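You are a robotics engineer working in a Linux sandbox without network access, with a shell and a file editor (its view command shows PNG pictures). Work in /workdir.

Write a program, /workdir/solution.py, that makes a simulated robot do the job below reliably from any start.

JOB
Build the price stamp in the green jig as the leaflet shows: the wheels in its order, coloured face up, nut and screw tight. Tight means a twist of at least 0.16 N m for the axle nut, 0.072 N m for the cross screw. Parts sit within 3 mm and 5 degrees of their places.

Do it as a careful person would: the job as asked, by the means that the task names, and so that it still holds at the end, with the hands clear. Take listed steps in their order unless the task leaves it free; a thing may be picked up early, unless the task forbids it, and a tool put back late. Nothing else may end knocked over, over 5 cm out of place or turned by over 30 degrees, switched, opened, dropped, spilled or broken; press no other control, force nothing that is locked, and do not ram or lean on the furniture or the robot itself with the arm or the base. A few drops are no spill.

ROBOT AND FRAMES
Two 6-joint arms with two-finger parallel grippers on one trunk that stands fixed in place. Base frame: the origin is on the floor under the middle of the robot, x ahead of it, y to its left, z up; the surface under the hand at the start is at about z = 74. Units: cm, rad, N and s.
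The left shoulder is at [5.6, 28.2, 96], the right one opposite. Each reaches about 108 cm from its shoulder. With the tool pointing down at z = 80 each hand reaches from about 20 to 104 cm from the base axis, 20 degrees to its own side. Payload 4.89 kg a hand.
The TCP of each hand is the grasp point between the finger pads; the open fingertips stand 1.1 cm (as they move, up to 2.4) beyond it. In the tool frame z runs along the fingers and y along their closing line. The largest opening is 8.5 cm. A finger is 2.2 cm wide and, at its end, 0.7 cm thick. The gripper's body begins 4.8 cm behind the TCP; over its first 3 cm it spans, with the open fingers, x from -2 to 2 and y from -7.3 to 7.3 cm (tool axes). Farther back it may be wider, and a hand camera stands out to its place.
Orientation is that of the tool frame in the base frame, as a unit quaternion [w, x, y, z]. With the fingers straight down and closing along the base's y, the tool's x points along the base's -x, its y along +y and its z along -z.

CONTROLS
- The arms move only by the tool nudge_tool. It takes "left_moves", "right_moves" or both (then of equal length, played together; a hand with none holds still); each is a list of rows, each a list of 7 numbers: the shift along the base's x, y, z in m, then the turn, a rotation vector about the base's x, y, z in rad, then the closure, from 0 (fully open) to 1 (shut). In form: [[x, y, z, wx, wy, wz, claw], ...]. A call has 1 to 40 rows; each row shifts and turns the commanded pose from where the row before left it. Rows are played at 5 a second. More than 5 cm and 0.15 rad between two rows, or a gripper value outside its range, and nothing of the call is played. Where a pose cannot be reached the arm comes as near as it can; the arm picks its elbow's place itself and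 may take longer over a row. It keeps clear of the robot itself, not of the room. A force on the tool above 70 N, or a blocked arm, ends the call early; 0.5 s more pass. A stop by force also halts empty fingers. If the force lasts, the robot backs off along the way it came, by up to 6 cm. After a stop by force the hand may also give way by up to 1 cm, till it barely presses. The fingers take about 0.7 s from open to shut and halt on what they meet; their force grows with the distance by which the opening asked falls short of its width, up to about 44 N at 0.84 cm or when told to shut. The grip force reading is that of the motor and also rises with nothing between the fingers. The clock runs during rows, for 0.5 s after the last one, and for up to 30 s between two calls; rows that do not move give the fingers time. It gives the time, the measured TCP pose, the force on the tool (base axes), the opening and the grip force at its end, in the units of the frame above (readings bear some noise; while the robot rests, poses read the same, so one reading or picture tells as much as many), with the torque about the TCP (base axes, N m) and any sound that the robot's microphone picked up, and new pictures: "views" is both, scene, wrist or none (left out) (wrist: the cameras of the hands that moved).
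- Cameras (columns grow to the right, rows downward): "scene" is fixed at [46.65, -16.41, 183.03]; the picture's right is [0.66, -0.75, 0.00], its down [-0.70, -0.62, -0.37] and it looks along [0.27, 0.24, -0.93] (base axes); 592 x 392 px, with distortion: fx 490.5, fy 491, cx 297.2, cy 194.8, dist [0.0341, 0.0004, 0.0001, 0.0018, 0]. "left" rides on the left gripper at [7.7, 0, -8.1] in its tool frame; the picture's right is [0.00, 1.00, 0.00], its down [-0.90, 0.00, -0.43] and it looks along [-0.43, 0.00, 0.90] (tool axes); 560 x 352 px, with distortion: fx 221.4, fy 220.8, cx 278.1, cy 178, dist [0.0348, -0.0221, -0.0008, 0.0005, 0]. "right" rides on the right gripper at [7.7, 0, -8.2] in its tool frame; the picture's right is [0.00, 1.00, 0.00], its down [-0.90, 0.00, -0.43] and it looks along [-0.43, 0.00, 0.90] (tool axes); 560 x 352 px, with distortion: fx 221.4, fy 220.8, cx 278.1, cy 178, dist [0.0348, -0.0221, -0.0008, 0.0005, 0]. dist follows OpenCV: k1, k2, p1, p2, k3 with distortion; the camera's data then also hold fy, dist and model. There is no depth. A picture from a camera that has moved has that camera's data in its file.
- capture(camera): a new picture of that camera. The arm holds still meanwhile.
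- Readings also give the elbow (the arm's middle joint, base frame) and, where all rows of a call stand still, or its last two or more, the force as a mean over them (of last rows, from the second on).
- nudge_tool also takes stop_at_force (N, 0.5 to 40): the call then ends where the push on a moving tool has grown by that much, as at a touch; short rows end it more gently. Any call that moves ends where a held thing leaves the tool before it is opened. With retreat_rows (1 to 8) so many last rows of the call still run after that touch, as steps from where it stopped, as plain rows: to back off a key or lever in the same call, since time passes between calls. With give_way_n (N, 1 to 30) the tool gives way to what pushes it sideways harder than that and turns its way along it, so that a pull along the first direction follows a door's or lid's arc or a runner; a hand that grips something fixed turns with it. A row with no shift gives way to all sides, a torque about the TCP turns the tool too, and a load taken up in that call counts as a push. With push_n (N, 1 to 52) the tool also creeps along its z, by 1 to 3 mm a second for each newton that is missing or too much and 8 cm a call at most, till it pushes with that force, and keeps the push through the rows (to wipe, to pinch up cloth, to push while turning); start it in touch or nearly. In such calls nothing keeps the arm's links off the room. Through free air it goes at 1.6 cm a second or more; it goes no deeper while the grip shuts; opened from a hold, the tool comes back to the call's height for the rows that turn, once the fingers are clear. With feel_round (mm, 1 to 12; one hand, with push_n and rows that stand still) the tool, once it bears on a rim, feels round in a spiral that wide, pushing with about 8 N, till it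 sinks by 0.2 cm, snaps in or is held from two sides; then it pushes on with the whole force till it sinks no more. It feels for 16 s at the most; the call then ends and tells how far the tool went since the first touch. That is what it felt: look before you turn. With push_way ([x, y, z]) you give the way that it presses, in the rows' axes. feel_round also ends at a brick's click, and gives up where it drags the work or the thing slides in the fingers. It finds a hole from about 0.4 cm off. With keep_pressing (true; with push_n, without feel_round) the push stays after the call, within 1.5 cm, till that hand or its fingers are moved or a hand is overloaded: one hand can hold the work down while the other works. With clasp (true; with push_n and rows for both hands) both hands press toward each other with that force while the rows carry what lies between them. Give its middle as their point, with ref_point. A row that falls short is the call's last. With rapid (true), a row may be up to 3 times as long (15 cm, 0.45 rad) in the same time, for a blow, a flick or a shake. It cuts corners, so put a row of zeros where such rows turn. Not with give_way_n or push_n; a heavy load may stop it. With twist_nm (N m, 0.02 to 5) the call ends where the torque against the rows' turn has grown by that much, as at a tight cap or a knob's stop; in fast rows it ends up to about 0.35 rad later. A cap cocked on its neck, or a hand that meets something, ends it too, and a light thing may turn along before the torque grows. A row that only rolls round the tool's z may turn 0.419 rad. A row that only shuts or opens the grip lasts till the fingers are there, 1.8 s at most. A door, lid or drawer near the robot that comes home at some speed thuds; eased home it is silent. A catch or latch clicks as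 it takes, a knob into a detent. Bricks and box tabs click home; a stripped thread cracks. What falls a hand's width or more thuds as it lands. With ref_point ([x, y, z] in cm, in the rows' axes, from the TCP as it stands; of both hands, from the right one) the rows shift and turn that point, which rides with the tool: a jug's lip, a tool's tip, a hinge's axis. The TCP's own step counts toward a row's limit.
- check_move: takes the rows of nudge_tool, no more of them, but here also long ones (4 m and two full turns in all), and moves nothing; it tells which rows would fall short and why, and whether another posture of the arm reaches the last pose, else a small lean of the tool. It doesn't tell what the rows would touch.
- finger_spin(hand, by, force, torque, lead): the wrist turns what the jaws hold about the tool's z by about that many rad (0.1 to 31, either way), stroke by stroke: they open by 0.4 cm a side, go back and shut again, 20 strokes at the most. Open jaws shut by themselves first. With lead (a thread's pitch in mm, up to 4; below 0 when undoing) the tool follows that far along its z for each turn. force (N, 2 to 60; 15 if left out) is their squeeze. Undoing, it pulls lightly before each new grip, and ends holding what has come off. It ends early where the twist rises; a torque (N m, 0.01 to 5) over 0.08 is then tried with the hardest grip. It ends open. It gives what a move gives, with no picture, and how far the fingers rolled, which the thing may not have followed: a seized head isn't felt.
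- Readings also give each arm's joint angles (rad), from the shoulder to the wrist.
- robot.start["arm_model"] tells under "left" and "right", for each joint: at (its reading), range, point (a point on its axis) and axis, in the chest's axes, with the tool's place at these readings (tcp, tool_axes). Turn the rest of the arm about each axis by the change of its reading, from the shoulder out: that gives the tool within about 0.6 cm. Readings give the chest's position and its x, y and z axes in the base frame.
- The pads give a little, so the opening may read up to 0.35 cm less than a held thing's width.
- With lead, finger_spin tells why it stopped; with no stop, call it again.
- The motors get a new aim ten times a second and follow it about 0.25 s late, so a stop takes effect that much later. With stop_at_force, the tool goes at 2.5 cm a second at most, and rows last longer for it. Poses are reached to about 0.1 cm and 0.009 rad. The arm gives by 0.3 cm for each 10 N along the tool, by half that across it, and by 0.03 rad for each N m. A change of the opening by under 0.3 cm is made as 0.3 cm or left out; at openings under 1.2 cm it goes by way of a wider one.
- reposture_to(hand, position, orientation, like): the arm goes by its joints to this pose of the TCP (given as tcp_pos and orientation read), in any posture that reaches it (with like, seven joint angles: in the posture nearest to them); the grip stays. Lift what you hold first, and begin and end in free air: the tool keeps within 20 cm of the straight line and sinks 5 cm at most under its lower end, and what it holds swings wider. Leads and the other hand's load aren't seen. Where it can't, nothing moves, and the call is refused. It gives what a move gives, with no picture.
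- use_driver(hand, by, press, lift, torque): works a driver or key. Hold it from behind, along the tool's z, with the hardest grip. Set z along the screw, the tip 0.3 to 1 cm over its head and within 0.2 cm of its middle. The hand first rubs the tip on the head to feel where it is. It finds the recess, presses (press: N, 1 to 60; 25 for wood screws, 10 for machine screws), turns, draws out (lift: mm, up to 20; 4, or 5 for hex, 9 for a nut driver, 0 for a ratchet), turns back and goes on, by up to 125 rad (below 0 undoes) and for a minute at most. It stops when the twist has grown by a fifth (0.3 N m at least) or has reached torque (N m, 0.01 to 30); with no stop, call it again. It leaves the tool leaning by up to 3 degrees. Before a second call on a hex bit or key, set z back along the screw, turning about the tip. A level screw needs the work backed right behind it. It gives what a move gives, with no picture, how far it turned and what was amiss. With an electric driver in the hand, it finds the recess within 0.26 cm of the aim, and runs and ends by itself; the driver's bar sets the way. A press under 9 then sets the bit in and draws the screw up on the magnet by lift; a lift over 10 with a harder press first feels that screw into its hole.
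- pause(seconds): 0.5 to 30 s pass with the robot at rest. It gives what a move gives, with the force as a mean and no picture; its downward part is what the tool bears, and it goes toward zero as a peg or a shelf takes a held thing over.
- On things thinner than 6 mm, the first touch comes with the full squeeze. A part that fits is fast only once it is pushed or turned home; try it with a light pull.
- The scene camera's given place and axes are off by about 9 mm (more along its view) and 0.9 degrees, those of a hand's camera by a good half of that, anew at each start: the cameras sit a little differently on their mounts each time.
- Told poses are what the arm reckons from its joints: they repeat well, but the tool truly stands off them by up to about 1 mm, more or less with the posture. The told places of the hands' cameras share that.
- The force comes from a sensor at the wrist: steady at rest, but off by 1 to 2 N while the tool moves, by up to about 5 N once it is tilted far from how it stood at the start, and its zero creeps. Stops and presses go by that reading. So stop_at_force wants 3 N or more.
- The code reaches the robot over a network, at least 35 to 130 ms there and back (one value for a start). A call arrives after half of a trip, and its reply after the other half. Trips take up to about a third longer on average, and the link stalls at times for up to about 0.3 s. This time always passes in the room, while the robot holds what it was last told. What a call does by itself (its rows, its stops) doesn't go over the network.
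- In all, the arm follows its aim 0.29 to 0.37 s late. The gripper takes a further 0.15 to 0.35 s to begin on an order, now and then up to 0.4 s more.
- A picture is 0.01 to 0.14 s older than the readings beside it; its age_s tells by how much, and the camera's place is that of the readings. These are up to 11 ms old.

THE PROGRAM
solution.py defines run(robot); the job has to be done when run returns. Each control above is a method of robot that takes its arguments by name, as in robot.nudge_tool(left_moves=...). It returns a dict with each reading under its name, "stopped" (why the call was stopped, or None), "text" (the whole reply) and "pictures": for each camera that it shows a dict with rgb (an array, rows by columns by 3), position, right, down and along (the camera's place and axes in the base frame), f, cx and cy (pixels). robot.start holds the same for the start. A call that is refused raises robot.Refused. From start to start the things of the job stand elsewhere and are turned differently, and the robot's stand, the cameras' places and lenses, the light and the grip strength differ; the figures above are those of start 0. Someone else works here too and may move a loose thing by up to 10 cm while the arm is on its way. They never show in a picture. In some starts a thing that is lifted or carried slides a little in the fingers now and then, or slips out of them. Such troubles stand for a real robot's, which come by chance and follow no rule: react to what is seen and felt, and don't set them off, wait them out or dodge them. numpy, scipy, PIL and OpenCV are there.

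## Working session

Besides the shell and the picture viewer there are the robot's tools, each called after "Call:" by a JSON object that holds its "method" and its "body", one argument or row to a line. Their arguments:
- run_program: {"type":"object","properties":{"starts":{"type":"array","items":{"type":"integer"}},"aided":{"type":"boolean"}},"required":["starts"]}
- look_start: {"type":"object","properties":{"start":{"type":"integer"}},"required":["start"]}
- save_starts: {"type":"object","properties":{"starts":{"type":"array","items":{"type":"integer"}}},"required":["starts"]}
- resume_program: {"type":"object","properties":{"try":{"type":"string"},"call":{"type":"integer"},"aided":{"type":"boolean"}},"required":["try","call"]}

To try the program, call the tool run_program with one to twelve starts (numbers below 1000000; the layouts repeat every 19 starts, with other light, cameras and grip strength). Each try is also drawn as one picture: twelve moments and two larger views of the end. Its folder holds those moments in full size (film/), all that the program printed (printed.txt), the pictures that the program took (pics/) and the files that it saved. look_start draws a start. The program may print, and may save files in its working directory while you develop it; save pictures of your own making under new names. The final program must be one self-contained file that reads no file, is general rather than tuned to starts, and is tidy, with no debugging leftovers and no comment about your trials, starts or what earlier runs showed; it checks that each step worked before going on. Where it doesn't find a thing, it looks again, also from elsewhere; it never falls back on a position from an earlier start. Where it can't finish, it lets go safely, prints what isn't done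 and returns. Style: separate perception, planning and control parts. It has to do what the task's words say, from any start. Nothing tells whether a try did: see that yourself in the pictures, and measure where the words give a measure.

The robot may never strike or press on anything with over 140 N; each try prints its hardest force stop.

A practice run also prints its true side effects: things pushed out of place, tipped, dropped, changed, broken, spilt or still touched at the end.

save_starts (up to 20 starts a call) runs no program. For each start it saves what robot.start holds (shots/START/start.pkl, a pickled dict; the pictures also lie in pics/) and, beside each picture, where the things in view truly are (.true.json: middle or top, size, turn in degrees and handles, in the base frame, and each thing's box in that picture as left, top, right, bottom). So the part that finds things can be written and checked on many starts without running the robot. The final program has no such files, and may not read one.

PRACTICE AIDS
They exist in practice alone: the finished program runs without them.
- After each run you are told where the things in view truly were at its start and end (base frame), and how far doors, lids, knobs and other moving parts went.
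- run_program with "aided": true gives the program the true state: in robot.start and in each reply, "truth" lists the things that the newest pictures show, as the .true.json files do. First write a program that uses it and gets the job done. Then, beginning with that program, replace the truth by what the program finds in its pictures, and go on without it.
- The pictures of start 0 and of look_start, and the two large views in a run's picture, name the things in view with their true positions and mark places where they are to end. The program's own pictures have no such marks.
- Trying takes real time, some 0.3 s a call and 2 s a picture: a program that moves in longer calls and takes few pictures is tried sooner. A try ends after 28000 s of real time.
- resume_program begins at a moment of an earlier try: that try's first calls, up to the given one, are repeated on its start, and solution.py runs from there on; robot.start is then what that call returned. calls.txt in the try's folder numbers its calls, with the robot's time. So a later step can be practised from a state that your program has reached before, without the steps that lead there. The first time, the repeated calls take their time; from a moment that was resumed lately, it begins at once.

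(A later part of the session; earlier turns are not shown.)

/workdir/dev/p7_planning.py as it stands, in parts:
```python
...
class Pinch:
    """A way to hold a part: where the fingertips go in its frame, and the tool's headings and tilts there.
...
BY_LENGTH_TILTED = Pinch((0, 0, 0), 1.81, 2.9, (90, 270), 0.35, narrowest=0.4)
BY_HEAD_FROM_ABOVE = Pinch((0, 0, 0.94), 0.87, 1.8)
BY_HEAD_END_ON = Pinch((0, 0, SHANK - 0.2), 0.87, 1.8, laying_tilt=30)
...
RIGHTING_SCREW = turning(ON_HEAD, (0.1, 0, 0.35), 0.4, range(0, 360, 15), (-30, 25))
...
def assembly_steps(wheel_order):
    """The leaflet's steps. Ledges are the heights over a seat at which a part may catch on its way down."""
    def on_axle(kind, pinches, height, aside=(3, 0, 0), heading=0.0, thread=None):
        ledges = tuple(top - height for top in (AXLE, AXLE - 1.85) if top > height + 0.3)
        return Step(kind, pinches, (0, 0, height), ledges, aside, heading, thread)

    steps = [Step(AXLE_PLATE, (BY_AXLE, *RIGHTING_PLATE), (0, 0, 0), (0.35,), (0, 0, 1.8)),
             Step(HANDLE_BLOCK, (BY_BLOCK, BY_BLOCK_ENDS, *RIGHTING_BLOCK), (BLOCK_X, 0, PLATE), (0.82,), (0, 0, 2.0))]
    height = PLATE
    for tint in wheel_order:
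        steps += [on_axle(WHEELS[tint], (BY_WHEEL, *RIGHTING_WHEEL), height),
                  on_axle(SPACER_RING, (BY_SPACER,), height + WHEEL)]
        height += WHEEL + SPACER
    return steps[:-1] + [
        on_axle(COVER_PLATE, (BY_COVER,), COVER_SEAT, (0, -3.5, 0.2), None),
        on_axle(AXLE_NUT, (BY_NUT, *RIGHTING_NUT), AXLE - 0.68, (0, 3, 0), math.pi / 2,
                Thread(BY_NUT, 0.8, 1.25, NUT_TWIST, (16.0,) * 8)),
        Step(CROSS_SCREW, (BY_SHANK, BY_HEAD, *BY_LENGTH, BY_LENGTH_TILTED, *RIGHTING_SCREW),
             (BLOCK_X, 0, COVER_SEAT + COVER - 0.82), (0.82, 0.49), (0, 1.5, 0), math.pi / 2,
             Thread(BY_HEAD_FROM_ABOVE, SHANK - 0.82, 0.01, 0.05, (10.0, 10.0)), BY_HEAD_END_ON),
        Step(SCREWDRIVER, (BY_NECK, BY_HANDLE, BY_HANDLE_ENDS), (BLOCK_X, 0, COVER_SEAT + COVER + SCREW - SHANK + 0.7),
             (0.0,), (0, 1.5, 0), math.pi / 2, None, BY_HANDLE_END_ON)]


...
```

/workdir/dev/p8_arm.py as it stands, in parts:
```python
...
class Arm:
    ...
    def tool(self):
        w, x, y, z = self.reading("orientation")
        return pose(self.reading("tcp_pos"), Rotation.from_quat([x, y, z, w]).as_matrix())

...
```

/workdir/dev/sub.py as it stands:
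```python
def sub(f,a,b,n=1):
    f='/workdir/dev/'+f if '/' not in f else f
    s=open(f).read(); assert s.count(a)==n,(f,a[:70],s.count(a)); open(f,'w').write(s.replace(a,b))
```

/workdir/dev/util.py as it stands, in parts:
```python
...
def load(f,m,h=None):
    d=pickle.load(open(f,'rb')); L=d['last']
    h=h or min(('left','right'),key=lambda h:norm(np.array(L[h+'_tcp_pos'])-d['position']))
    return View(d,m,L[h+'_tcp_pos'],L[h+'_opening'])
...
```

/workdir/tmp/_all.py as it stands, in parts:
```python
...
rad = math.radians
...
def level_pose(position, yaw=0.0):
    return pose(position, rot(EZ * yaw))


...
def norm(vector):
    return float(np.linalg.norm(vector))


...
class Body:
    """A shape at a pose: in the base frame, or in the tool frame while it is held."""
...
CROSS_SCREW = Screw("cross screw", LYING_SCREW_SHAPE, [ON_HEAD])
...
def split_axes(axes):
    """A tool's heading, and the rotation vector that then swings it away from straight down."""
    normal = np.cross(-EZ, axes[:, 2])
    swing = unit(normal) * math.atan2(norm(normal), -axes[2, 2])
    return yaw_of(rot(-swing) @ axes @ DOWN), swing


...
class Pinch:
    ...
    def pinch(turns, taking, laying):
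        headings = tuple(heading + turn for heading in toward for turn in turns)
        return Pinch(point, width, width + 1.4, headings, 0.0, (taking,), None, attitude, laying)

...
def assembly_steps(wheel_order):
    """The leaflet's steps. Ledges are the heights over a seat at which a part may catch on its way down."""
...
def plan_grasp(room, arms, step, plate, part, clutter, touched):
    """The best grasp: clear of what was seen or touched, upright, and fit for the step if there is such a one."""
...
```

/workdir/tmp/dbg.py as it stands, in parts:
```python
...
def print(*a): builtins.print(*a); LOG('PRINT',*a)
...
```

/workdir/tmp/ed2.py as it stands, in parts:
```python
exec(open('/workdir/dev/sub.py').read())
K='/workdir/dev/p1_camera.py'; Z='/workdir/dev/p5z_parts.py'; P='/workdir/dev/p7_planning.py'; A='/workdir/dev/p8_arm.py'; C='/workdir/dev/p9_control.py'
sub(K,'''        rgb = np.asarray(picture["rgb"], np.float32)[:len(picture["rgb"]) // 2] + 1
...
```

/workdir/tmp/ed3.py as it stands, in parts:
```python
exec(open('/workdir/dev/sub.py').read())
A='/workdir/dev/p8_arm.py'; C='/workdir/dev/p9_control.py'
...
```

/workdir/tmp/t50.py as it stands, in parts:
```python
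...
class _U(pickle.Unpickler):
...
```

```bash
cd /workdir; cp -r dev tmp/bak4; python3 - <<'E'
exec(open('/workdir/dev/sub.py').read())
sub('dev/p7_planning.py','''BY_HEAD_FROM_ABOVE = ''','''BY_ANY_SIDE = Pinch((0, 0, 0), 1.9, 3.0, sink=0.35, narrowest=0.4)
BY_HEAD_FROM_ABOVE = ''')
sub('dev/p7_planning.py','''BY_LENGTH_TILTED, *RIGHTING_SCREW),''','''BY_LENGTH_TILTED, BY_ANY_SIDE, *RIGHTING_SCREW),''')
E
cat dev/sub.py; cat dev/util.py | head -30; git -C /workdir status 2>/dev/null | head -3; diff dev/p7_planning.py tmp/bak4/p7_planning.py
```

```text
def sub(f,a,b,n=1):
    f='/workdir/dev/'+f if '/' not in f else f
    s=open(f).read(); assert s.count(a)==n,(f,a[:70],s.count(a)); open(f,'w').write(s.replace(a,b))
import pickle,glob,sys,os,json
_src=''.join(open(f).read() for f in sorted(glob.glob('/workdir/dev/p[0-9]*_*.py')))
open('/workdir/tmp/_all.py','w').write(_src)
exec(compile(_src,'/workdir/tmp/_all.py','exec'))
np.set_printoptions(precision=3,suppress=True,linewidth=170)
def qpose(r,h):
    q=r[h+'_orientation']; return pose(r[h+'_tcp_pos'],Rotation.from_quat([q[1],q[2],q[3],q[0]]).as_matrix())
def mounts(start):
    s=pickle.load(open(f'/workdir/shots/{start}/start.pkl','rb'))
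    return {h:Mount(qpose(s,h),s['pictures'][h]) for h in ('left','right')}
def load(f,m,h=None):
    d=pickle.load(open(f,'rb')); L=d['last']
    h=h or min(('left','right'),key=lambda h:norm(np.array(L[h+'_tcp_pos'])-d['position']))
    return View(d,m,L[h+'_tcp_pos'],L[h+'_opening'])
def grid(ims,cols,out):
    H=max(i.shape[0] for i in ims);W=max(i.shape[1] for i in ims)
    ims=[np.clip(i,0,255).astype(np.uint8) for i in ims]
    ims=[np.dstack([i]*3) if i.ndim==2 else i for i in ims]
    ims=[cv2.copyMakeBorder(i,0,H-i.shape[0],0,W-i.shape[1],0) for i in ims]
    while len(ims)%cols: ims.append(ims[0]*0)
    cv2.imwrite(out,np.vstack([np.hstack(ims[i:i+cols]) for i in range(0,len(ims),cols)])[:,:,::-1])
def ortho(v,F,xr,yr,res,ticks=True):
    "plane z=0 of frame F; x to the right, y up"
    xs=np.arange(xr[0],xr[1],res); ys=np.arange(yr[1],yr[0],-res)
    X,Y=np.meshgrid(xs,ys)
    im=sample(v.rgb,v.project(apply(F,np.stack([X,Y,0*X],-1))),cv2.INTER_CUBIC)
    return im
def overlay(v,bodies,size=440,held=False,pad=10,gain=1.0,half=None):
    uvs=[]
    for b in bodies:
208d207
< BY_ANY_SIDE = Pinch((0, 0, 0), 1.9, 3.0, sink=0.35, narrowest=0.4)
300c299
<         Step(CROSS_SCREW, (BY_SHANK, BY_HEAD, *BY_LENGTH, BY_LENGTH_TILTED, BY_ANY_SIDE, *RIGHTING_SCREW),
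---
>         Step(CROSS_SCREW, (BY_SHANK, BY_HEAD, *BY_LENGTH, BY_LENGTH_TILTED, *RIGHTING_SCREW),
```

```bash
cd /workdir; export OMP_NUM_THREADS=1 OPENBLAS_NUM_THREADS=1; sed -n 1,9p tmp/t50.py > tmp/t90.py; cat >> tmp/t90.py <<'E'
import time
b=_U(open('/workdir/runs/045_start97/ck0587.pkl','rb')).load()
st=[s for s in assembly_steps(['red','blue','blue','yellow','yellow']) if s.kind is CROSS_SCREW][0]
print(st.kind.at_rest)
for yaw in range(0,360,30):
  for xy in ((88.7,-14.15),(70,-30),(95,-20)):
    F=level_pose((*xy,74.0),rad(yaw))@st.kind.at_rest
    part=Body(st.kind.shape,F)
    t=time.time()
    try:
        g=plan_grasp(b.room,b.arms[::-1],st,b.plate,part,np.zeros((0,3)),[])
        h,s=split_axes(g.tool[:3,:3])
        print(yaw,xy,g.arm.hand,g.pinch.width,g.direct,'h%.0f t%.0f'%(np.degrees(h),np.degrees(norm(s))),'%.1fs'%(time.time()-t))
    except Setback as e: print(yaw,xy,e)
E
python3 tmp/t90.py
```

```text
[[1. 0. 0. 0.]
 [0. 1. 0. 0.]
 [0. 0. 1. 0.]
 [0. 0. 0. 1.]]
0 (88.7, -14.15) right 1.81 False h-90 t36 0.4s
0 (70, -30) right 0.87 False h0 t0 0.1s
0 (95, -20) right 0.87 False h0 t10 0.1s
30 (88.7, -14.15) right 1.9 False h-90 t36 0.4s
30 (70, -30) right 0.4 True h-150 t0 0.1s
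30 (95, -20) right 0.87 False h30 t10 0.1s
60 (88.7, -14.15) right 1.9 False h-90 t36 0.3s
60 (70, -30) right 0.4 True h-120 t0 0.1s
60 (95, -20) right 0.87 False h60 t10 0.1s
90 (88.7, -14.15) right 1.9 False h-90 t36 0.3s
90 (70, -30) right 0.4 True h-90 t0 0.1s
90 (95, -20) right 0.87 False h90 t18 0.1s
120 (88.7, -14.15) right 1.9 False h-90 t36 0.3s
120 (70, -30) right 0.4 True h-60 t0 0.1s
120 (95, -20) right 1.81 False h30 t10 0.1s
150 (88.7, -14.15) right 1.9 False h-90 t36 0.3s
150 (70, -30) right 0.4 True h-30 t0 0.1s
150 (95, -20) right 1.81 False h60 t10 0.1s
180 (88.7, -14.15) right 1.81 False h-90 t36 0.3s
180 (70, -30) right 0.4 True h-0 t0 0.1s
180 (95, -20) right 0.87 False h-0 t10 0.1s
210 (88.7, -14.15) right 0.87 False h30 t36 0.3s
210 (70, -30) right 0.4 True h30 t0 0.1s
210 (95, -20) right 0.87 False h30 t10 0.1s
240 (88.7, -14.15) right 0.87 False h60 t18 0.2s
240 (70, -30) right 0.4 True h60 t0 0.1s
240 (95, -20) right 0.87 False h60 t10 0.1s
270 (88.7, -14.15) right 0.87 False h90 t27 0.1s
270 (70, -30) right 0.4 True h90 t0 0.1s
270 (95, -20) right 0.87 False h90 t18 0.1s
300 (88.7, -14.15) right 1.9 False h-90 t36 0.4s
300 (70, -30) right 0.4 True h120 t0 0.1s
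300 (95, -20) right 1.81 False h30 t10 0.1s
330 (88.7, -14.15) right 1.9 False h-90 t36 0.4s
330 (70, -30) right 0.4 True h150 t0 0.1s
330 (95, -20) right 0.87 False h-30 t10 0.1s
```

```bash
cd /workdir; cat dev/p0_geometry.py dev/p1_camera.py dev/p2_solids.py dev/p3_models.py
```

```text
"""Builds the price stamp in the green jig as the leaflet shows.

Perception fits solid models of the things to the edges and colours in the hand cameras' pictures.
Planning chooses viewpoints, grasps and clear ways. Control carries the steps out, checks each one,
and seeks a part anew when it has moved, slipped or not gone home.
"""

import contextlib
import functools
import itertools
import math
from dataclasses import dataclass, field

import cv2
import numpy as np
from scipy import ndimage
from scipy.spatial import cKDTree
from scipy.spatial.distance import cdist
from scipy.spatial.transform import Rotation

# ======================================================================================
# Geometry (cm, rad; poses are 4x4 matrices)
# ======================================================================================

EX, EY, EZ = np.eye(3)
DOWN = np.diag([-1.0, 1.0, -1.0])
rad = math.radians


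def rot(vector):
    return cv2.Rodrigues(np.asarray(vector, float))[0]


def rotvec(matrix):
    return Rotation.from_matrix(matrix).as_rotvec()


def pose(position=(0, 0, 0), rotation=np.eye(3)):
    out = np.eye(4)
    out[:3, :3], out[:3, 3] = rotation, position
    return out


def inverse(frame):
    return pose(-frame[:3, :3].T @ frame[:3, 3], frame[:3, :3].T)


def apply(frame, points):
    return np.asarray(points, float) @ frame[:3, :3].T + frame[:3, 3]


def shifted(frame, shift):
    """The frame moved along the base's axes."""
    return pose(frame[:3, 3] + shift, frame[:3, :3])


def stepped(frame, step):
    """The frame moved and turned in its own axes by [x, y, z, wx, wy, wz]."""
    return frame @ pose(step[:3], rot(step[3:]))


def level_pose(position, yaw=0.0):
    return pose(position, rot(EZ * yaw))


def yaw_of(frame):
    return math.atan2(frame[1, 0], frame[0, 0])


def lean_of(frame):
    return math.acos(min(1.0, frame[2, 2]))


def wrap(angle):
    return (angle + math.pi) % (2 * math.pi) - math.pi


def norm(vector):
    return float(np.linalg.norm(vector))


def unit(vectors):
    return vectors / np.maximum(np.linalg.norm(vectors, axis=-1, keepdims=True), 1e-9)


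def tool_axes(heading=0.0, tilt=0.0):
    """Fingers down, the camera behind them; tilt swings the fingertips toward the heading."""
    return rot(EZ * heading) @ rot(EY * -tilt) @ DOWN


# ======================================================================================
# Perception: cameras
# ======================================================================================

class Mount:
    """Where a hand's camera sits on its tool, as told and as calibrated, and its white balance."""

    def __init__(self, tool, picture):
        axes = tool[:3, :3].T @ camera_axes(picture)
        self.told = pose(tool[:3, :3].T @ (picture["position"] - tool[:3, 3]), axes)
        self.true = self.told.copy()
        self.balance = white_balance(np.asarray(picture["rgb"], np.float32))


def white_balance(rgb):
    """The gains that make the table grey. Of the pale things in a picture it is the least green."""
    pixels = cv2.blur(rgb, (5, 5))[:len(rgb) * 2 // 3:3, ::3].reshape(-1, 3) + 1
    pixels = pixels[pixels.mean(1) > 0.6 * np.median(pixels)]
    shares = pixels / pixels.mean(1, keepdims=True)
    tinge = abs(shares - np.median(shares, 0)).max(1)
    pale = shares[tinge <= max(0.07, np.percentile(tinge, 20))]
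    return 1 / np.median(pale[pale[:, 1] < np.percentile(pale[:, 1], 10) + 0.018], 0)


def camera_axes(picture):
    u, _, vt = np.linalg.svd(np.column_stack([picture[k] for k in ("right", "down", "along")]))
    return u @ vt


class View:
    """A picture with its lens and the pose of the tool that carried the camera."""

    def __init__(self, picture, mount, tcp, opening):
        self.rgb = np.asarray(picture["rgb"], np.float32) * mount.balance
        self.mount, self.opening = mount, opening
        self.tool = pose(tcp, camera_axes(picture) @ mount.told[:3, :3].T)
        self.focal = np.array([picture["f"], picture.get("fy", picture["f"])], float)
        self.centre = np.array([picture["cx"], picture["cy"]], float)
        self.dist = np.array(picture.get("dist", np.zeros(5)), float)
        self.size = np.array(self.rgb.shape[1::-1])
        self.brightness = float(np.median(self.rgb[:self.size[1] * 2 // 3:4, ::4]))
        self.cache = {}

    @property
    def camera(self):
        return self.tool @ self.mount.true

    @property
    def eye(self):
        return self.camera[:3, 3]

    def project(self, points):
        """Pixels of base-frame points; far outside the picture for those out of sight."""
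        local = apply(inverse(self.camera), points)
        depth = np.maximum(local[..., 2], 1e-3)
        x, y = local[..., 0] / depth, local[..., 1] / depth
        r2 = x * x + y * y
        k1, k2, p1, p2, k3 = self.dist
        gain = 1 + r2 * (k1 + r2 * (k2 + r2 * k3))
        bent = np.stack([x * gain + 2 * p1 * x * y + p2 * (r2 + 2 * x * x),
                         y * gain + p1 * (r2 + 2 * y * y) + 2 * p2 * x * y], -1)
        limit = 1.3 * np.sum((self.size / 2 / self.focal) ** 2)
        return np.where((r2 < limit)[..., None], bent * self.focal + self.centre, -1000.0)

    def rays(self, pixels):
        pixels = np.asarray(pixels, float)
        lens = np.array([[self.focal[0], 0, self.centre[0]], [0, self.focal[1], self.centre[1]], [0, 0, 1]])
        flat = cv2.undistortPointsIter(pixels.reshape(-1, 1, 2), lens, self.dist, None, None,
                                       (cv2.TERM_CRITERIA_COUNT, 20, 0)).reshape(pixels.shape)
        return unit(np.concatenate([flat, np.ones_like(flat[..., :1])], -1) @ self.camera[:3, :3].T)

    def on_plane(self, pixels, height):
        rays = self.rays(pixels)
        return self.eye + rays * ((height - self.eye[2]) / np.minimum(rays[..., 2], -1e-3))[..., None]


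def sample(image, pixels, method=cv2.INTER_LINEAR):
    """The image's values at an array of pixels."""
    flat = pixels.reshape(-1, 2).astype(np.float32)
    rows = np.concatenate([flat, np.zeros((-len(flat) % 512, 2), np.float32)]).reshape(-1, 512, 2)
    values = cv2.remap(image, rows, None, method, borderMode=cv2.BORDER_REPLICATE)
    return values.reshape(-1, *image.shape[2:])[:len(flat)].reshape(pixels.shape[:-1] + image.shape[2:])


# ======================================================================================
# Perception: solid models and their outlines
# ======================================================================================

def circle(radius, x=0.0, y=0.0, sides=24):
    angles = np.arange(sides) * 2 * math.pi / sides
    return np.column_stack([x + radius * np.cos(angles), y + radius * np.sin(angles)])


def rounded_square(power):
    return circle(1) / np.sum(abs(circle(1)) ** power, 1, keepdims=True) ** (1 / power)


def rectangle(x0, x1, y0, y1):
    return np.array([[x0, y0], [x1, y0], [x1, y1], [x0, y1]], float)


def tongue(radius, length):
    """A half disc round the origin, drawn out along x to a square end."""
    angles = np.linspace(math.pi / 2, 3 * math.pi / 2, 13)
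    arc = radius * np.column_stack([np.cos(angles), np.sin(angles)])
    return np.vstack([arc, [[length, -radius], [length, radius]]])


def at_height(outline, z):
    return np.column_stack([outline, np.full(len(outline), z)])


class Lines:
    """Straight pieces, each between two faces, cut into evenly spread sample points."""

    def __init__(self, starts, ends, normals_a, normals_b, crease, spacing):
        counts = np.maximum(1, np.round(np.linalg.norm(ends - starts, axis=1) / spacing)).astype(int)
        index = np.repeat(np.arange(len(starts)), counts)
        share = np.concatenate([(np.arange(n) + 0.5) / n for n in counts])[:, None]
        self.points = starts[index] * (1 - share) + ends[index] * share
        self.tangents = unit(ends - starts)[index]
        self.normals_a, self.normals_b, self.crease = normals_a[index], normals_b[index], crease[index]

    def drawn(self, eye):
        """Which samples lie on a silhouette or on a sharp edge that faces the eye."""
        sight = eye - self.points
        a, b = (np.sum(sight * normals, 1) > 0 for normals in (self.normals_a, self.normals_b))
        return (a != b) | (a & b & self.crease)


class Solid:
    """A convex body between two counter-clockwise rings of corners, the upper one last."""

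    def __init__(self, lower, upper, rims=(True, True), spacing=0.2, beneath=None):
        self.corners = np.vstack([lower, upper])
        count = len(lower)
        next_lower, next_upper = np.roll(lower, -1, 0), np.roll(upper, -1, 0)
        sides = unit(np.cross(next_lower - lower, upper - lower))
        up = unit(np.cross(lower - lower.mean(0), next_lower - lower.mean(0)).sum(0))
        self.normals = np.vstack([sides, -up, up])
        self.offsets = np.sum(self.normals * np.vstack([lower, lower[0], upper[0]]), 1)
        before = np.roll(sides, 1, 0)
        pieces = [(lower, upper, before, sides, np.sum(before * sides, 1) < 0.7)]
        for shown, ring, after, cap in zip(rims, (lower, upper), (next_lower, next_upper), (-up, up)):
            if shown:
                pieces.append((ring, after, sides, np.tile(cap, (count, 1)), np.ones(count, bool)))
        if beneath:
            pieces.append((lower, next_lower, sides, beneath.normals[:count], np.zeros(count, bool)))
        self.lines = Lines(*(np.concatenate(column) for column in zip(*pieces)), spacing)

    def depth(self, points):
        """How far points lie inside (negative outside)."""
        return (self.offsets - points @ self.normals.T).min(-1)

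    def hides(self, eye, points, margin=-0.02):
        """Whether the sight line to each point passes through the body grown by the margin."""
        room = self.offsets + margin - self.normals @ eye
        rate = (points - eye) @ self.normals.T
        with np.errstate(divide="ignore", invalid="ignore"):
            cut = room / rate
        enter = np.where(rate < 0, cut, 0).max(1)
        leave = np.where(rate > 0, cut, 1).min(1)
        return enter < np.minimum(leave, 1)


def prism(outline, z0, z1, **options):
    return Solid(at_height(outline, z0), at_height(outline, z1), **options)


def turned(profile, frame=np.eye(4), section=circle(1), spacing=0.2, rims=(0, -1)):
    """A lathed body round the frame's z, from its (height, radius) pairs; the rings listed in rims show as lines."""
    rings = [apply(frame, at_height(section * radius, z)) for z, radius in profile]
    solids = [None]
    for i, (lower, upper) in enumerate(itertools.pairwise(rings)):
        shown = (i in rims, i == len(rings) - 2 and -1 in rims)
        solids.append(Solid(lower, upper, shown, spacing, None if i in rims else solids[-1]))
    return solids[1:]


def marking(outline, z, spacing=0.2, frame=np.eye(4)):
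    """A closed line on a face that looks along the frame's z: a hole's rim, or a print's border."""
    ring = apply(frame, at_height(outline, z))
    ups = np.tile(frame[:3, 2], (len(ring), 1))
    return Lines(ring, np.roll(ring, -1, 0), ups, ups, np.ones(len(ring), bool), spacing)


class Shape:
    """A thing's model: convex bodies, and lines on them."""

    def __init__(self, solids, markings=()):
        self.solids = list(solids)
        self.lines = [solid.lines for solid in self.solids] + list(markings)
        self.points = np.vstack([lines.points for lines in self.lines])
        self.tangents = np.vstack([lines.tangents for lines in self.lines])
        self.corners = np.vstack([solid.corners for solid in self.solids])

    def depth(self, points):
        return np.max([solid.depth(points) for solid in self.solids], 0)

    def hides(self, eye, points, margin=-0.02):
        return np.any([solid.hides(eye, points, margin) for solid in self.solids], 0)

    def on_floor(self, axes):
        """Its pose when it is turned so and set on the floor, with its middle over the origin."""
        corners = self.corners @ axes.T
        return pose((*-(corners.min(0) + corners.max(0))[:2] / 2, -corners[:, 2].min()), axes)

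    def outline(self, eye):
        """The indices of the sample points that an eye in the shape's frame sees as edges."""
        index = np.flatnonzero(np.concatenate([lines.drawn(eye) for lines in self.lines]))
        return index[~self.hides(eye, self.points[index])]
# ======================================================================================
# Perception: the things' models. Origins lie at the bottom, on the axis of the axle where
# a part has one, and x runs from the axle toward the handle.
# ======================================================================================

TABLE = 74.0
TRAY_FLOOR, PEG_TOP = 0.5, 1.3
JIG_TOP = 0.95
PLATE = 0.38
AXLE = 8.5
BLOCK_X, BLOCK = 4.3, 6.15
WHEEL, SPACER, COVER, NUT = 0.9, 0.4, 0.38, 1.4
COVER_SEAT = 6.6
SCREW, SHANK = 1.78, 1.42
PAN_HEAD = [(SHANK, 0.45), (SHANK + 0.2, 0.45), (SHANK + 0.31, 0.39), (SCREW, 0.28)]
SCREW_AT_REST = pose((0, 0, 0.33), rot(EY * rad(80))) @ pose((0, 0, -SCREW / 2))
DRIVER_SHAFT = [(0, 0.05), (0.43, 0.26), (4.27, 0.26)]
DRIVER_HANDLE = [(4.27, 1.16), (4.5, 1.42), (5.37, 1.32), (6.32, 1.67),
                 (7.83, 1.75), (8.55, 1.78), (9.07, 1.38), (9.38, 0.77)]
DRIVER_AT_REST = pose((0, 0, 1.23), rot(EY * rad(84.5))) @ pose((0, 0, -4.75))
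ALONG_X = np.array([[0.0, 1, 0], [0, 0, 1], [1, 0, 0]]).T
SHEET = pose((0, 0, 0.45), rot(EX * rad(60)))
WHEEL_ICONS = [(11.0, 26.3), (19.1, 26.3), (-13.2, 17.45), (-5.1, 17.45), (2.95, 17.45)]
KNOB = [(1.6, 0.9), (2.4, 0.68), (3.4, 0.56), (4.6, 0.93), (5.8, 1.36), (6.8, 1.35), (7.6, 1.11), (7.9, 0.6)]

# Attitudes in which a fall may leave a part
UPSET_LEAN = rad(40)
UPRIGHT, UPSIDE_DOWN = np.eye(3), rot(EX * math.pi)
ON_RIM, ON_BACK = rot(EY * rad(90)), rot(EY * rad(-90))
ON_SIDE = {side: rot(EX * rad(90 * side)) for side in (1, -1)}
ON_EDGE_AND_AXLE = {side: rot(EX * rad(97.5 * side)) for side in (1, -1)}
ON_KNOB = rot(EY * rad(17.7))
ON_HEAD = rot(EY * rad(100))
UNDERSIDE = pose(rotation=UPSIDE_DOWN)

JIG_SHAPE = Shape(
    [prism(rectangle(-4, 14, -4.2, 4.2), 0, JIG_TOP), prism(rectangle(9.35, 10.27, -1.18, 1.18), JIG_TOP, 2.95)],
    [marking(rectangle(-2.45, 7.06, -2.45, 2.45), 1.18), marking(tongue(1.595, 6.2), 1.18)]
    + [marking(circle(0.39, x, y, 12), 0.93) for x in (-3.17, 13.24) for y in (-3.32, 3.32)])
AXLE_SHAPE = Shape(
    [prism(tongue(1.5, 6.1), 0, PLATE), *turned([(PLATE, 0.4), (AXLE - 0.2, 0.4), (AXLE, 0.3)])]
    + [prism(circle(0.25, x, 0, 12), PLATE, 1.2) for x in (3.5, 5.1)])
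BLOCK_SHAPE = Shape(
    [prism(rectangle(-1.6, 1.6, -1.3, 1.3), 0, BLOCK), *turned(KNOB, pose((0, 0, 3.08), ALONG_X))],
    [marking(circle(0.24, sides=12), BLOCK)])
WHEEL_SHAPE = Shape([prism(circle(2.06, sides=10) @ rot(EZ * math.pi / 2)[:2, :2], 0, WHEEL)],
                    [marking(circle(radius), z, frame=side)
                     for radius in (1.73, 0.46) for z, side in ((WHEEL, np.eye(4)), (0, UNDERSIDE))])
SPACER_SHAPE = Shape([prism(circle(1.3, sides=36), 0, SPACER)], [marking(circle(0.45), SPACER)])
COVER_SHAPE = Shape([prism(tongue(1.5, 6.1), 0, COVER)],
                    [marking(circle(0.44), COVER), marking(circle(0.29, BLOCK_X, 0, 16), COVER)])
NUT_SHAPE = Shape([prism(circle(1.37, sides=36), 0.4, NUT), prism(circle(0.7), 0, 0.4, rims=(True, False))],
                  [marking(circle(0.45), NUT), marking(circle(0.45), 0, frame=UNDERSIDE)])
SCREW_SHAPE, LYING_SCREW_SHAPE = (
    Shape(turned([(0, 0.2), (SHANK, 0.2)], frame, spacing=0.08) + turned(PAN_HEAD, frame, spacing=0.08, rims=(0,)),
          [marking(circle(0.27), SCREW, 0.08, frame)]) for frame in (np.eye(4), SCREW_AT_REST))
DRIVER_SHAPE, LYING_DRIVER_SHAPE = (
    Shape(turned(DRIVER_SHAFT, frame, spacing=0.1)
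          + turned(DRIVER_HANDLE, frame, rounded_square(2.5) * (0.95, 1), rims=(2, 5)))
    for frame in (np.eye(4), DRIVER_AT_REST))
LEAFLET_SHAPE = Shape([Solid(*(apply(SHEET, at_height(rectangle(-21, 21, 0, 30), z)) for z in (-0.05, 0)),
                             spacing=0.6)])
EASEL_SHAPE = Shape([Solid(at_height(rectangle(-21, 21, 0, 19.5), 0), at_height(rectangle(-21, 21, 14.9, 15.2), 26.5),
                           spacing=2)])


def fingertip(opening):
    """How far the fingertips stand beyond the TCP; the fingers swing on links."""
    return math.sqrt(5.75 ** 2 - (opening / 2 - 0.57) ** 2) - 3.33


@functools.lru_cache(maxsize=256)
def hand_shape(opening):
    """The pads, links and palm in the tool frame."""
    half, tip = opening / 2, fingertip(opening)
    solids = [prism(rectangle(-3.1, 3.1, -3.8, 3.8), -14, -6.4)]
    for side in (-1, 1):
        def ring(width, inner, outer, z):
            return at_height(rectangle(-width, width, *sorted((side * inner, side * outer))), z)
        solids += [Solid(ring(1.1, half, half + 0.75, tip - 3.75), ring(1.1, half, half + 0.7, tip)),
                   Solid(ring(0.75, half + 0.5, half + 1.6, tip - 4.4), ring(0.75, half + 0.5, half + 1.2, tip - 0.5)),
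                   Solid(ring(1.95, 0.7, 7.0, -8.0), ring(1.95, half + 0.1, half + 3.0, tip - 4.4))]
    return Shape(solids)
```

```bash
cd /workdir; cat dev/p4_fitting.py dev/p5_finding.py
```

```text
# ======================================================================================
# Perception: fitting models to the edges in pictures
# ======================================================================================

@dataclass(eq=False)
class Body:
    """A shape at a pose: in the base frame, or in the tool frame while it is held."""
    shape: Shape
    frame: np.ndarray
    support: float = 0.0

    @property
    def points(self):
        return apply(self.frame, self.shape.points)

    @property
    def middle(self):
        return apply(self.frame, (self.shape.corners.min(0) + self.shape.corners.max(0)) / 2)

    def hides(self, eye, points, margin):
        back = inverse(self.frame)
        return self.shape.hides(apply(back, eye), apply(back, points), margin)


def hand_in(view):
    return Body(hand_shape(round(view.opening, 1)), view.tool)


def in_sight(view, points, blockers=()):
    """Which points lie in the picture, with neither the fingers nor a blocker before them."""
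    pixels = view.project(points)
    seen = np.all((pixels > 4) & (pixels < view.size - 5), 1)
    for body in (hand_in(view), *blockers):
        seen[seen] = ~body.hides(view.eye, points[seen], 0.06)
    return seen


def seen_outline(view, shape, frame, blockers=()):
    """The outline's points and tangents that the view shows, in the shape's frame."""
    index = shape.outline(apply(inverse(frame), view.eye))
    index = index[in_sight(view, apply(frame, shape.points[index]), blockers)]
    return shape.points[index], shape.tangents[index]


def pixel_tangents(view, points, tangents):
    pixels = view.project(points)
    return pixels, unit(view.project(points + 0.02 * tangents) - pixels)


def edge_field(rgb, blur, floor=3.0):
    """Per pixel, a vector at twice the edge's angle, near unit length on clear edges."""
    gx, gy = (cv2.Sobel(rgb, cv2.CV_32F, *order, scale=0.125) for order in ((1, 0), (0, 1)))
    xx, yy, xy = (cv2.GaussianBlur(np.sum(product, 2), (0, 0), blur) for product in (gx * gx, gy * gy, gx * gy))
    return np.dstack([yy - xx, -2 * xy]) / (xx + yy + floor ** 2)[..., None]


def doubled(directions):
    x, y = directions[..., 0], directions[..., 1]
    return np.stack([x * x - y * y, 2 * x * y], -1)


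def shift_scores(view, shape, frame, shifts, blockers=(), blur=0.8):
    """How well the outline lies on edges for each shift of the frame, from -1 to 1."""
    points, tangents = seen_outline(view, shape, frame, blockers)
    if len(points) < 8:
        return np.zeros(len(shifts))
    stride = 1 + len(points) // 150
    points, tangents = apply(frame, points[::stride]), tangents[::stride] @ frame[:3, :3].T
    directions = doubled(pixel_tangents(view, points, tangents)[1])
    if blur not in view.cache:
        view.cache[blur] = edge_field(view.rgb, blur)
    found = sample(view.cache[blur], view.project(points + shifts[:, None]))
    return np.sum(found * directions, 2).mean(1)


def detail_scores(view, shape, frame, shifts, blockers=(), blur=0.8):
    """How much of the colourless fine detail round a small shape its silhouette covers for each shift, from 0 to 1."""
    if "detail" not in view.cache:
        grey = np.clip(view.rgb.mean(2), 0, 255)
        detail = np.minimum(abs(np.log((grey + 10) / (cv2.medianBlur(np.uint8(grey), 11) + np.float32(10)))), 0.4)
        view.cache["detail"] = detail * ~coloured(cv2.GaussianBlur(view.rgb, (0, 0), blur), 1)
    body = Body(shape, frame)
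    if not in_sight(view, body.middle[None], blockers)[0]:
        return np.zeros(len(shifts))
    centre = view.project(body.middle)
    around = centre + shift_grid(round(1.4 * view.focal[0] / norm(view.eye - body.middle)), 1)[:, :2]
    inside = around[body.hides(view.eye, view.eye + 100 * view.rays(around), 0.02)]
    found = sample(view.cache["detail"], inside + (view.project(body.middle + shifts) - centre)[:, None])
    return found.mean(1) / max(0.05, np.sort(sample(view.cache["detail"], around))[-len(inside):].mean())


def shift_grid(reach, step, heights=(0.0,)):
    ticks = np.arange(-round(reach / step), round(reach / step) + 1) * step
    return np.array([(x, y, z) for x in ticks for y in ticks for z in heights])


def best_guesses(views, shape, frames, shifts, count=1, blockers=(), blur=0.8, measures=(shift_scores,)):
    """The best shift of each frame; the best few of these."""
    ranked = []
    for frame in frames:
        scores = sum(measure(view, shape, frame, shifts, blockers, blur) for view in views for measure in measures)
        ranked.append((scores.max(), shifted(frame, shifts[scores.argmax()])))
    return [frame for _, frame in sorted(ranked, key=lambda entry: -entry[0])[:count]]


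def nearest_edges(view, points, tangents, reach):
    """For each outline point: the edge pixel next to it, the outline's normal, and a weight."""
    pixels, along = pixel_tangents(view, points, tangents)
    across = along[:, ::-1] * (-1, 1)
    offsets = np.arange(-reach - 1, reach + 1.01, 0.25)
    comb = pixels[:, None] + offsets[:, None] * across[:, None]
    profile = sum(sample(view.rgb, comb + k * along[:, None], cv2.INTER_CUBIC) for k in (-1, 0, 1)) / 3
    slope = np.linalg.norm(profile[:, 4:] - profile[:, :-4], axis=2)
    before, middle, after, offsets = slope[:, :-2], slope[:, 1:-1], slope[:, 2:], offsets[3:-3]
    merit = ((middle >= before) & (middle > after)) * np.minimum(middle, 25) * np.exp(-1.4 * (offsets / reach) ** 2)
    best = merit.argmax(1)
    a, b, c, merit = (values[np.arange(len(points)), best] for values in (before, middle, after, merit))
    offset = offsets[best] + 0.25 * np.clip(0.5 * (a - c) / np.minimum(a - 2 * b + c, -1e-6), -1, 1)
    return pixels + across * offset[:, None], across, np.where(merit > 0, np.clip((b - 3) / 10, 0, 1), 0)


def offset_between(frame, other):
    """The step that takes the frame to the other."""
    relative = inverse(frame) @ other
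    return np.concatenate([relative[:3, 3], rotvec(relative[:3, :3])])


def robust_step(jacobian, misses, weights, scale, spread, strayed):
    """A least-squares step that plays down outliers and is tied to a prior."""
    prior = (0.5 / np.maximum(spread, 1e-5)) ** 2
    step = np.zeros(len(prior))
    for _ in range(4):
        trust = weights / (1 + ((misses - jacobian @ step) / scale) ** 2)
        step = np.linalg.solve(jacobian.T @ (jacobian * trust[:, None]) + np.diag(prior),
                               jacobian.T @ (trust * misses) - prior * strayed)
    return step


def pose_jacobian(view, frame, points, across):
    """How the points' pixels move across the outline with each of the frame's six steps."""
    pixels = view.project(apply(frame, points))
    moved = view.project(np.array([apply(stepped(frame, step), points) for step in np.eye(6) * 1e-4]))
    return np.sum((moved - pixels) * across, 2).T / 1e-4


def fit(views, shape, frame, spread, held=False, blockers=(), prior=None, reaches=(3, 2, 2, 1.5, 1.5, 1.5)):
    """Pulls the shape onto the edges near it; spread bounds each of its frame's six steps."""
    prior = frame if prior is None else prior
    for reach in reaches:
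        rows = []
        for view in views:
            place = view.tool @ frame if held else frame
            points, tangents = seen_outline(view, shape, place, blockers)
            if len(points) >= 8:
                edges, across, weights = nearest_edges(view, apply(place, points), tangents @ place[:3, :3].T, reach)
                misses = np.sum((edges - view.project(apply(place, points))) * across, 1)
                rows.append((pose_jacobian(view, place, points, across), misses, weights))
        if not rows:
            return Body(shape, frame)
        jacobian, misses, weights = (np.concatenate(column) for column in zip(*rows))
        step = robust_step(jacobian, misses, weights, reach / 4, np.array(spread), offset_between(prior, frame))
        frame = stepped(frame, step)
    return Body(shape, frame, float(np.mean(np.minimum(2 * weights, 1) * (np.abs(misses) < 0.7))))


def mount_step(views, frame, marks, spread, prior):
    """One step for the camera's mount and the jig's pose, from (points, pixels, normals, weights) per view."""
    mount, rows = views[0].mount, []
    start = mount.true
    for view, (points, pixels, across, weights) in zip(views, marks):
        world = apply(frame, points)
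        here, by_mount = view.project(world), []
        for step in np.eye(6) * 1e-4:
            mount.true = stepped(start, step)
            by_mount.append(np.sum((view.project(world) - here) * across, 1) / 1e-4)
        mount.true = start
        rows.append((np.column_stack([pose_jacobian(view, frame, points, across), *by_mount]),
                     np.sum((pixels - here) * across, 1), weights))
    jacobian, misses, weights = (np.concatenate(column) for column in zip(*rows))
    strayed = np.concatenate([offset_between(prior, frame), offset_between(mount.told, start)])
    scale = max(0.35, float(np.median(np.abs(misses))))
    step = robust_step(jacobian, misses, weights, scale, np.array([*spread, 1, 1, 1, 0.02, 0.02, 0.02]), strayed)
    mount.true = stepped(start, step[6:])
    return stepped(frame, step[:6])


def calibrate(views, frame):
    """Finds the camera's true mount, and the jig with it, from varied views of the jig."""
    turns = [stepped(frame, [0, 0, 0, 0, 0, angle]) for angle in (-0.04, 0, 0.04)]
    shifts, spread, prior = shift_grid(2.4, 0.24, (-1.2, -0.6, 0, 0.6, 1.2)), (3, 3, 0.004, 0, 0, 0.2), frame
    guesses = [best_guesses([view], JIG_SHAPE, turns, shifts, blur=1.3)[0] for view in views]
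    alone = [fit([view], JIG_SHAPE, guess, (1, 1, 1, 0.02, 0.02, 0.05)) for view, guess in zip(views, guesses)]
    marks = []
    for view, body in zip(views, alone):
        points, tangents = seen_outline(view, JIG_SHAPE, body.frame)
        pixels, along = pixel_tangents(view, apply(body.frame, points), tangents @ body.frame[:3, :3].T)
        marks.append((points, pixels, along[:, ::-1] * (-1, 1), np.full(len(points), body.support ** 2)))
    for _ in range(6):
        frame = mount_step(views, frame, marks, spread, prior)
    for reach in (2.5, 2, 1.5, 1.5, 1.5):
        outlines = [seen_outline(view, JIG_SHAPE, frame) for view in views]
        marks = [(points, *nearest_edges(view, apply(frame, points), tangents @ frame[:3, :3].T, reach))
                 for view, (points, tangents) in zip(views, outlines)]
        frame = mount_step(views, frame, marks, spread, prior)
    return fit(views, JIG_SHAPE, frame, (0.1, 0.1, 0, 0, 0, 0.01), reaches=(1.5,))


# ======================================================================================
# Perception: finding things
# ======================================================================================

# hue, its tolerance (degrees), and the least saturation
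WHEEL_TINTS = ("red", "blue", "yellow")
TINTS = {"red": (3, 16, 0.35), "blue": (223, 25, 0.3), "yellow": (47, 10, 0.45), "brass": (42, 8, 0.5),
         "maroon": (3, 20, 0.25), "green": (148, 25, 0.28)}


def to_hsv(rgb):
    hsv = cv2.cvtColor(np.float32(rgb).reshape(-1, 1, 3), cv2.COLOR_RGB2HSV) if rgb.size else rgb
    return np.moveaxis(hsv.reshape(rgb.shape), -1, 0)


def coloured(rgb, margin):
    """Which pixels of a picture lie within the margin of a clear colour."""
    return ndimage.binary_dilation(to_hsv(rgb)[1] > 0.22, iterations=margin)


def hue_miss(hue, tint):
    return np.abs((hue - TINTS[tint][0] + 180) % 360 - 180)


def tinted(rgb, tint):
    """How well pixels match a tint, from 0 to 1."""
    _, width, least = TINTS[tint]
    hue, saturation, value = to_hsv(rgb)
    return (np.clip(2.5 - 2 * hue_miss(hue, tint) / width, 0, 1)
            * np.clip(0.5 + 8 * (saturation * value / (value + 6) - least), 0, 1))


def clear_pixels(view, blockers=()):
    """1 where the picture shows neither the hand nor a blocker, else 0."""
    pixels = np.stack(np.meshgrid(*(np.arange(1.5, size, 4) for size in view.size)), -1)
    far = (view.eye + 200 * view.rays(pixels)).reshape(-1, 3)
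    hidden = [body.hides(view.eye, far, 0.15) for body in (hand_in(view), *blockers)]
    clear = cv2.erode(np.float32(~np.any(hidden, 0)).reshape(pixels.shape[:2]), np.ones((2, 2)))
    clear = cv2.resize(clear, tuple(view.size), interpolation=cv2.INTER_NEAREST)
    clear[[0, -1]] = clear[:, [0, -1]] = 0
    return clear


class Plan:
    """A view laid flat on a level plane: rows run along the base's y, columns along its x."""

    def __init__(self, view, height, pitch=0.2, blockers=()):
        reach = 1.5 * (view.eye[2] - height)
        xs, ys = (np.arange(-reach, reach, pitch) + middle for middle in view.eye[:2])
        self.points = np.stack(np.broadcast_arrays(xs, ys[:, None], height), -1)
        pixels = view.project(self.points)
        valid = sample(clear_pixels(view, blockers), pixels) > 0.99
        used = (ndimage.find_objects(np.uint8(valid)) or [np.s_[:9, :9]])[0]
        self.points, self.valid, self.pitch = self.points[used], valid[used], pitch
        self.rgb = sample(view.rgb, pixels[used])

    def cells(self, reach, yaw=0.0):
        """The x and y of a filter's cells, in axes turned by the yaw."""
        ticks = np.arange(-math.ceil(reach / self.pitch), math.ceil(reach / self.pitch) + 1) * self.pitch
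        x, y = np.meshgrid(ticks, ticks)
        return x * math.cos(yaw) + y * math.sin(yaw), y * math.cos(yaw) - x * math.sin(yaw)

    def sightings(self, scores, yaws, least, apart=1.5):
        """The peaks of one score map for each yaw, as (score, pose)."""
        best, index = np.max(scores, 0), np.argmax(scores, 0)
        window = np.ones((2 * round(apart / self.pitch) + 1,) * 2)
        peaks = np.nonzero((best >= cv2.dilate(best, window)) & (best > least) & self.valid)
        return [(float(best[cell]), level_pose(self.points[cell], yaws[index[cell]])) for cell in zip(*peaks)]

    def outlines(self, shape, height, least, yaws):
        """Where edges run like those of the shape's level face at that height."""
        level = (abs(shape.points[:, 2] - height) < 0.01) & (abs(shape.tangents[:, 2]) < 0.01)
        field = edge_field(self.rgb, 0.8, 2.0) * cv2.erode(np.float32(self.valid), np.ones((5, 5)))[..., None]
        reach, scores = math.ceil(abs(shape.points[level, :2]).max() * 1.1 / self.pitch), []
        for yaw in yaws:
            points, tangents = (vectors[level] @ rot(EZ * yaw).T for vectors in (shape.points, shape.tangents))
            columns, rows = np.round(points[:, :2].T / self.pitch).astype(int) + reach
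            kernel = np.zeros((2 * reach + 1, 2 * reach + 1, 2))
            np.add.at(kernel, (rows, columns), doubled(tangents) / len(points))
            scores.append(sum(filtered(field[..., k], kernel[..., k]) for k in range(2)))
        return self.sightings(scores, yaws, least)

    def patches(self, match, outside, reach, least, yaws=(0.0,), border=0.8):
        """Where a patch matches and its border does not; outside(x, y) is the distance from its outline."""
        scores = []
        for yaw in yaws:
            distance = outside(*self.cells(reach + border, yaw))
            inner, outer = distance < 0, (distance > 0.25 * border) & (distance < 1.25 * border)
            scores.append(filtered(match * self.valid, inner / inner.sum() - outer / outer.sum()))
        return self.sightings(scores, yaws, least)


def filtered(image, kernel):
    return cv2.filter2D(np.float32(image), -1, np.float32(kernel), borderType=cv2.BORDER_CONSTANT)


def strongest(sightings, count, apart=2.0):
    """The poses of the best sightings that lie apart from each other."""
    frames = []
    for _, frame in sorted(sightings, key=lambda sighting: -sighting[0]):
        if len(frames) < count and all(norm((frame - other)[:2, 3]) > apart for other in frames):
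            frames.append(frame)
    return frames


def find_jig(views):
    """The jig's pose to about a centimetre, or None."""
    found = []
    for view in views:
        plan = Plan(view, TABLE + JIG_TOP, 0.4)
        seen = plan.patches(tinted(plan.rgb, "green"), lambda x, y: np.maximum(abs(x) - 9, abs(y) - 4.2), 10.5, 0.35,
                            np.radians(np.arange(0, 180, 6)), 1.6)
        for middle in strongest(seen, 2, 6):
            frames = [stepped(middle, [0, 0, -JIG_TOP, 0, 0, turn + half]) @ pose((-5, 0, 0))
                      for turn in (-0.1, -0.05, 0, 0.05, 0.1) for half in (0, math.pi)]
            for guess in best_guesses([view], JIG_SHAPE, frames, shift_grid(1.5, 0.25, (-1.2, -0.6, 0, 0.6, 1.2)), 2):
                found.append(fit([view], JIG_SHAPE, guess, (1, 1, 1, 0.02, 0.02, 0.1)))
    best = max(found, key=lambda body: body.support, default=None)
    if best and best.support > 0.5:
        return level_pose((*best.frame[:2, 3], TABLE), yaw_of(best.frame))
    return None


def find_leaflet(views, jig):
    """The leaflet that stands behind the jig, or None."""
    frames = [stepped(jig, [5, 15, 0, 0, 0, turn]) for turn in np.radians(np.arange(-15, 16, 3))]
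    shifts = np.array([(x, y, 0) for x in np.arange(-20, 20, 0.7) for y in np.arange(-7, 7, 0.7)]) @ jig[:3, :3].T
    guesses = best_guesses(views, LEAFLET_SHAPE, frames, shifts, 3, blur=2.0)
    best = max((fit(views, LEAFLET_SHAPE, guess, (2, 2, 0.3, 0.01, 0, 0.1), reaches=(5, 4, 3, 2, 2, 2))
                for guess in guesses), key=lambda body: body.support)
    return level_pose((*best.frame[:2, 3], TABLE), yaw_of(best.frame)) if best.support > 0.6 else None


def refit_leaflet(views, leaflet):
    guess = best_guesses(views, LEAFLET_SHAPE, [leaflet], shift_grid(2.5, 0.25), blur=1.5)[0]
    return fit(views, LEAFLET_SHAPE, guess, (1, 1, 0.03, 0.002, 0, 0.1), reaches=(6, 4, 3, 2, 2, 2)).frame


def read_wheel_order(views, leaflet):
    """The colours of the wheels that the leaflet's steps call for, or None."""
    order = []
    for x, y in WHEEL_ICONS:
        icon, paper = (apply(leaflet @ SHEET, shift_grid(reach, reach / 4) + (x, y, 0)) for reach in (0.45, 2.0))
        colours = [sample(view.rgb, view.project(icon)).mean(0) / np.median(sample(view.rgb, view.project(paper)), 0)
                   for view in views if in_sight(view, paper).all()]
        if not colours:
            return None
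        hue, saturation, _ = to_hsv(np.mean(colours, 0))
        tint = min(WHEEL_TINTS, key=lambda name: hue_miss(hue, name))
        if saturation < 0.15 or hue_miss(hue, tint) > 20:
            return None
        order.append(tint)
    return order


def find_wall(views, jig, outward, distances, blockers):
    """The wall in a direction from the jig, as (normal, offset), by the shade at its foot; or None."""
    normal = jig[:3, :3] @ outward
    points = (jig[:3, 3] + np.multiply.outer(distances, normal)[:, None]
              + np.multiply.outer(np.arange(-55, 55, 0.5), np.cross(EZ, normal)))
    total, count = np.zeros((2, len(distances)))
    for view in views:
        pixels = view.project(points)
        shade = ndimage.uniform_filter(np.log(sample(view.rgb, pixels).mean(2) + 5), (3, 9))
        ridge = (np.roll(shade, 8, 0) + np.roll(shade, -8, 0)) / 2 - shade
        valid = ndimage.minimum_filter(sample(clear_pixels(view, blockers), pixels), (19, 9), mode="constant") > 0.99
        total += np.sum(np.clip(ridge, -0.1, 0.1) * valid, 1)
        count += np.sum(valid, 1)
    strength = total / (count + 50)
    return (normal, jig[:3, 3] @ normal + distances[strength.argmax()]) if strength.max() > 0.03 else None
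```

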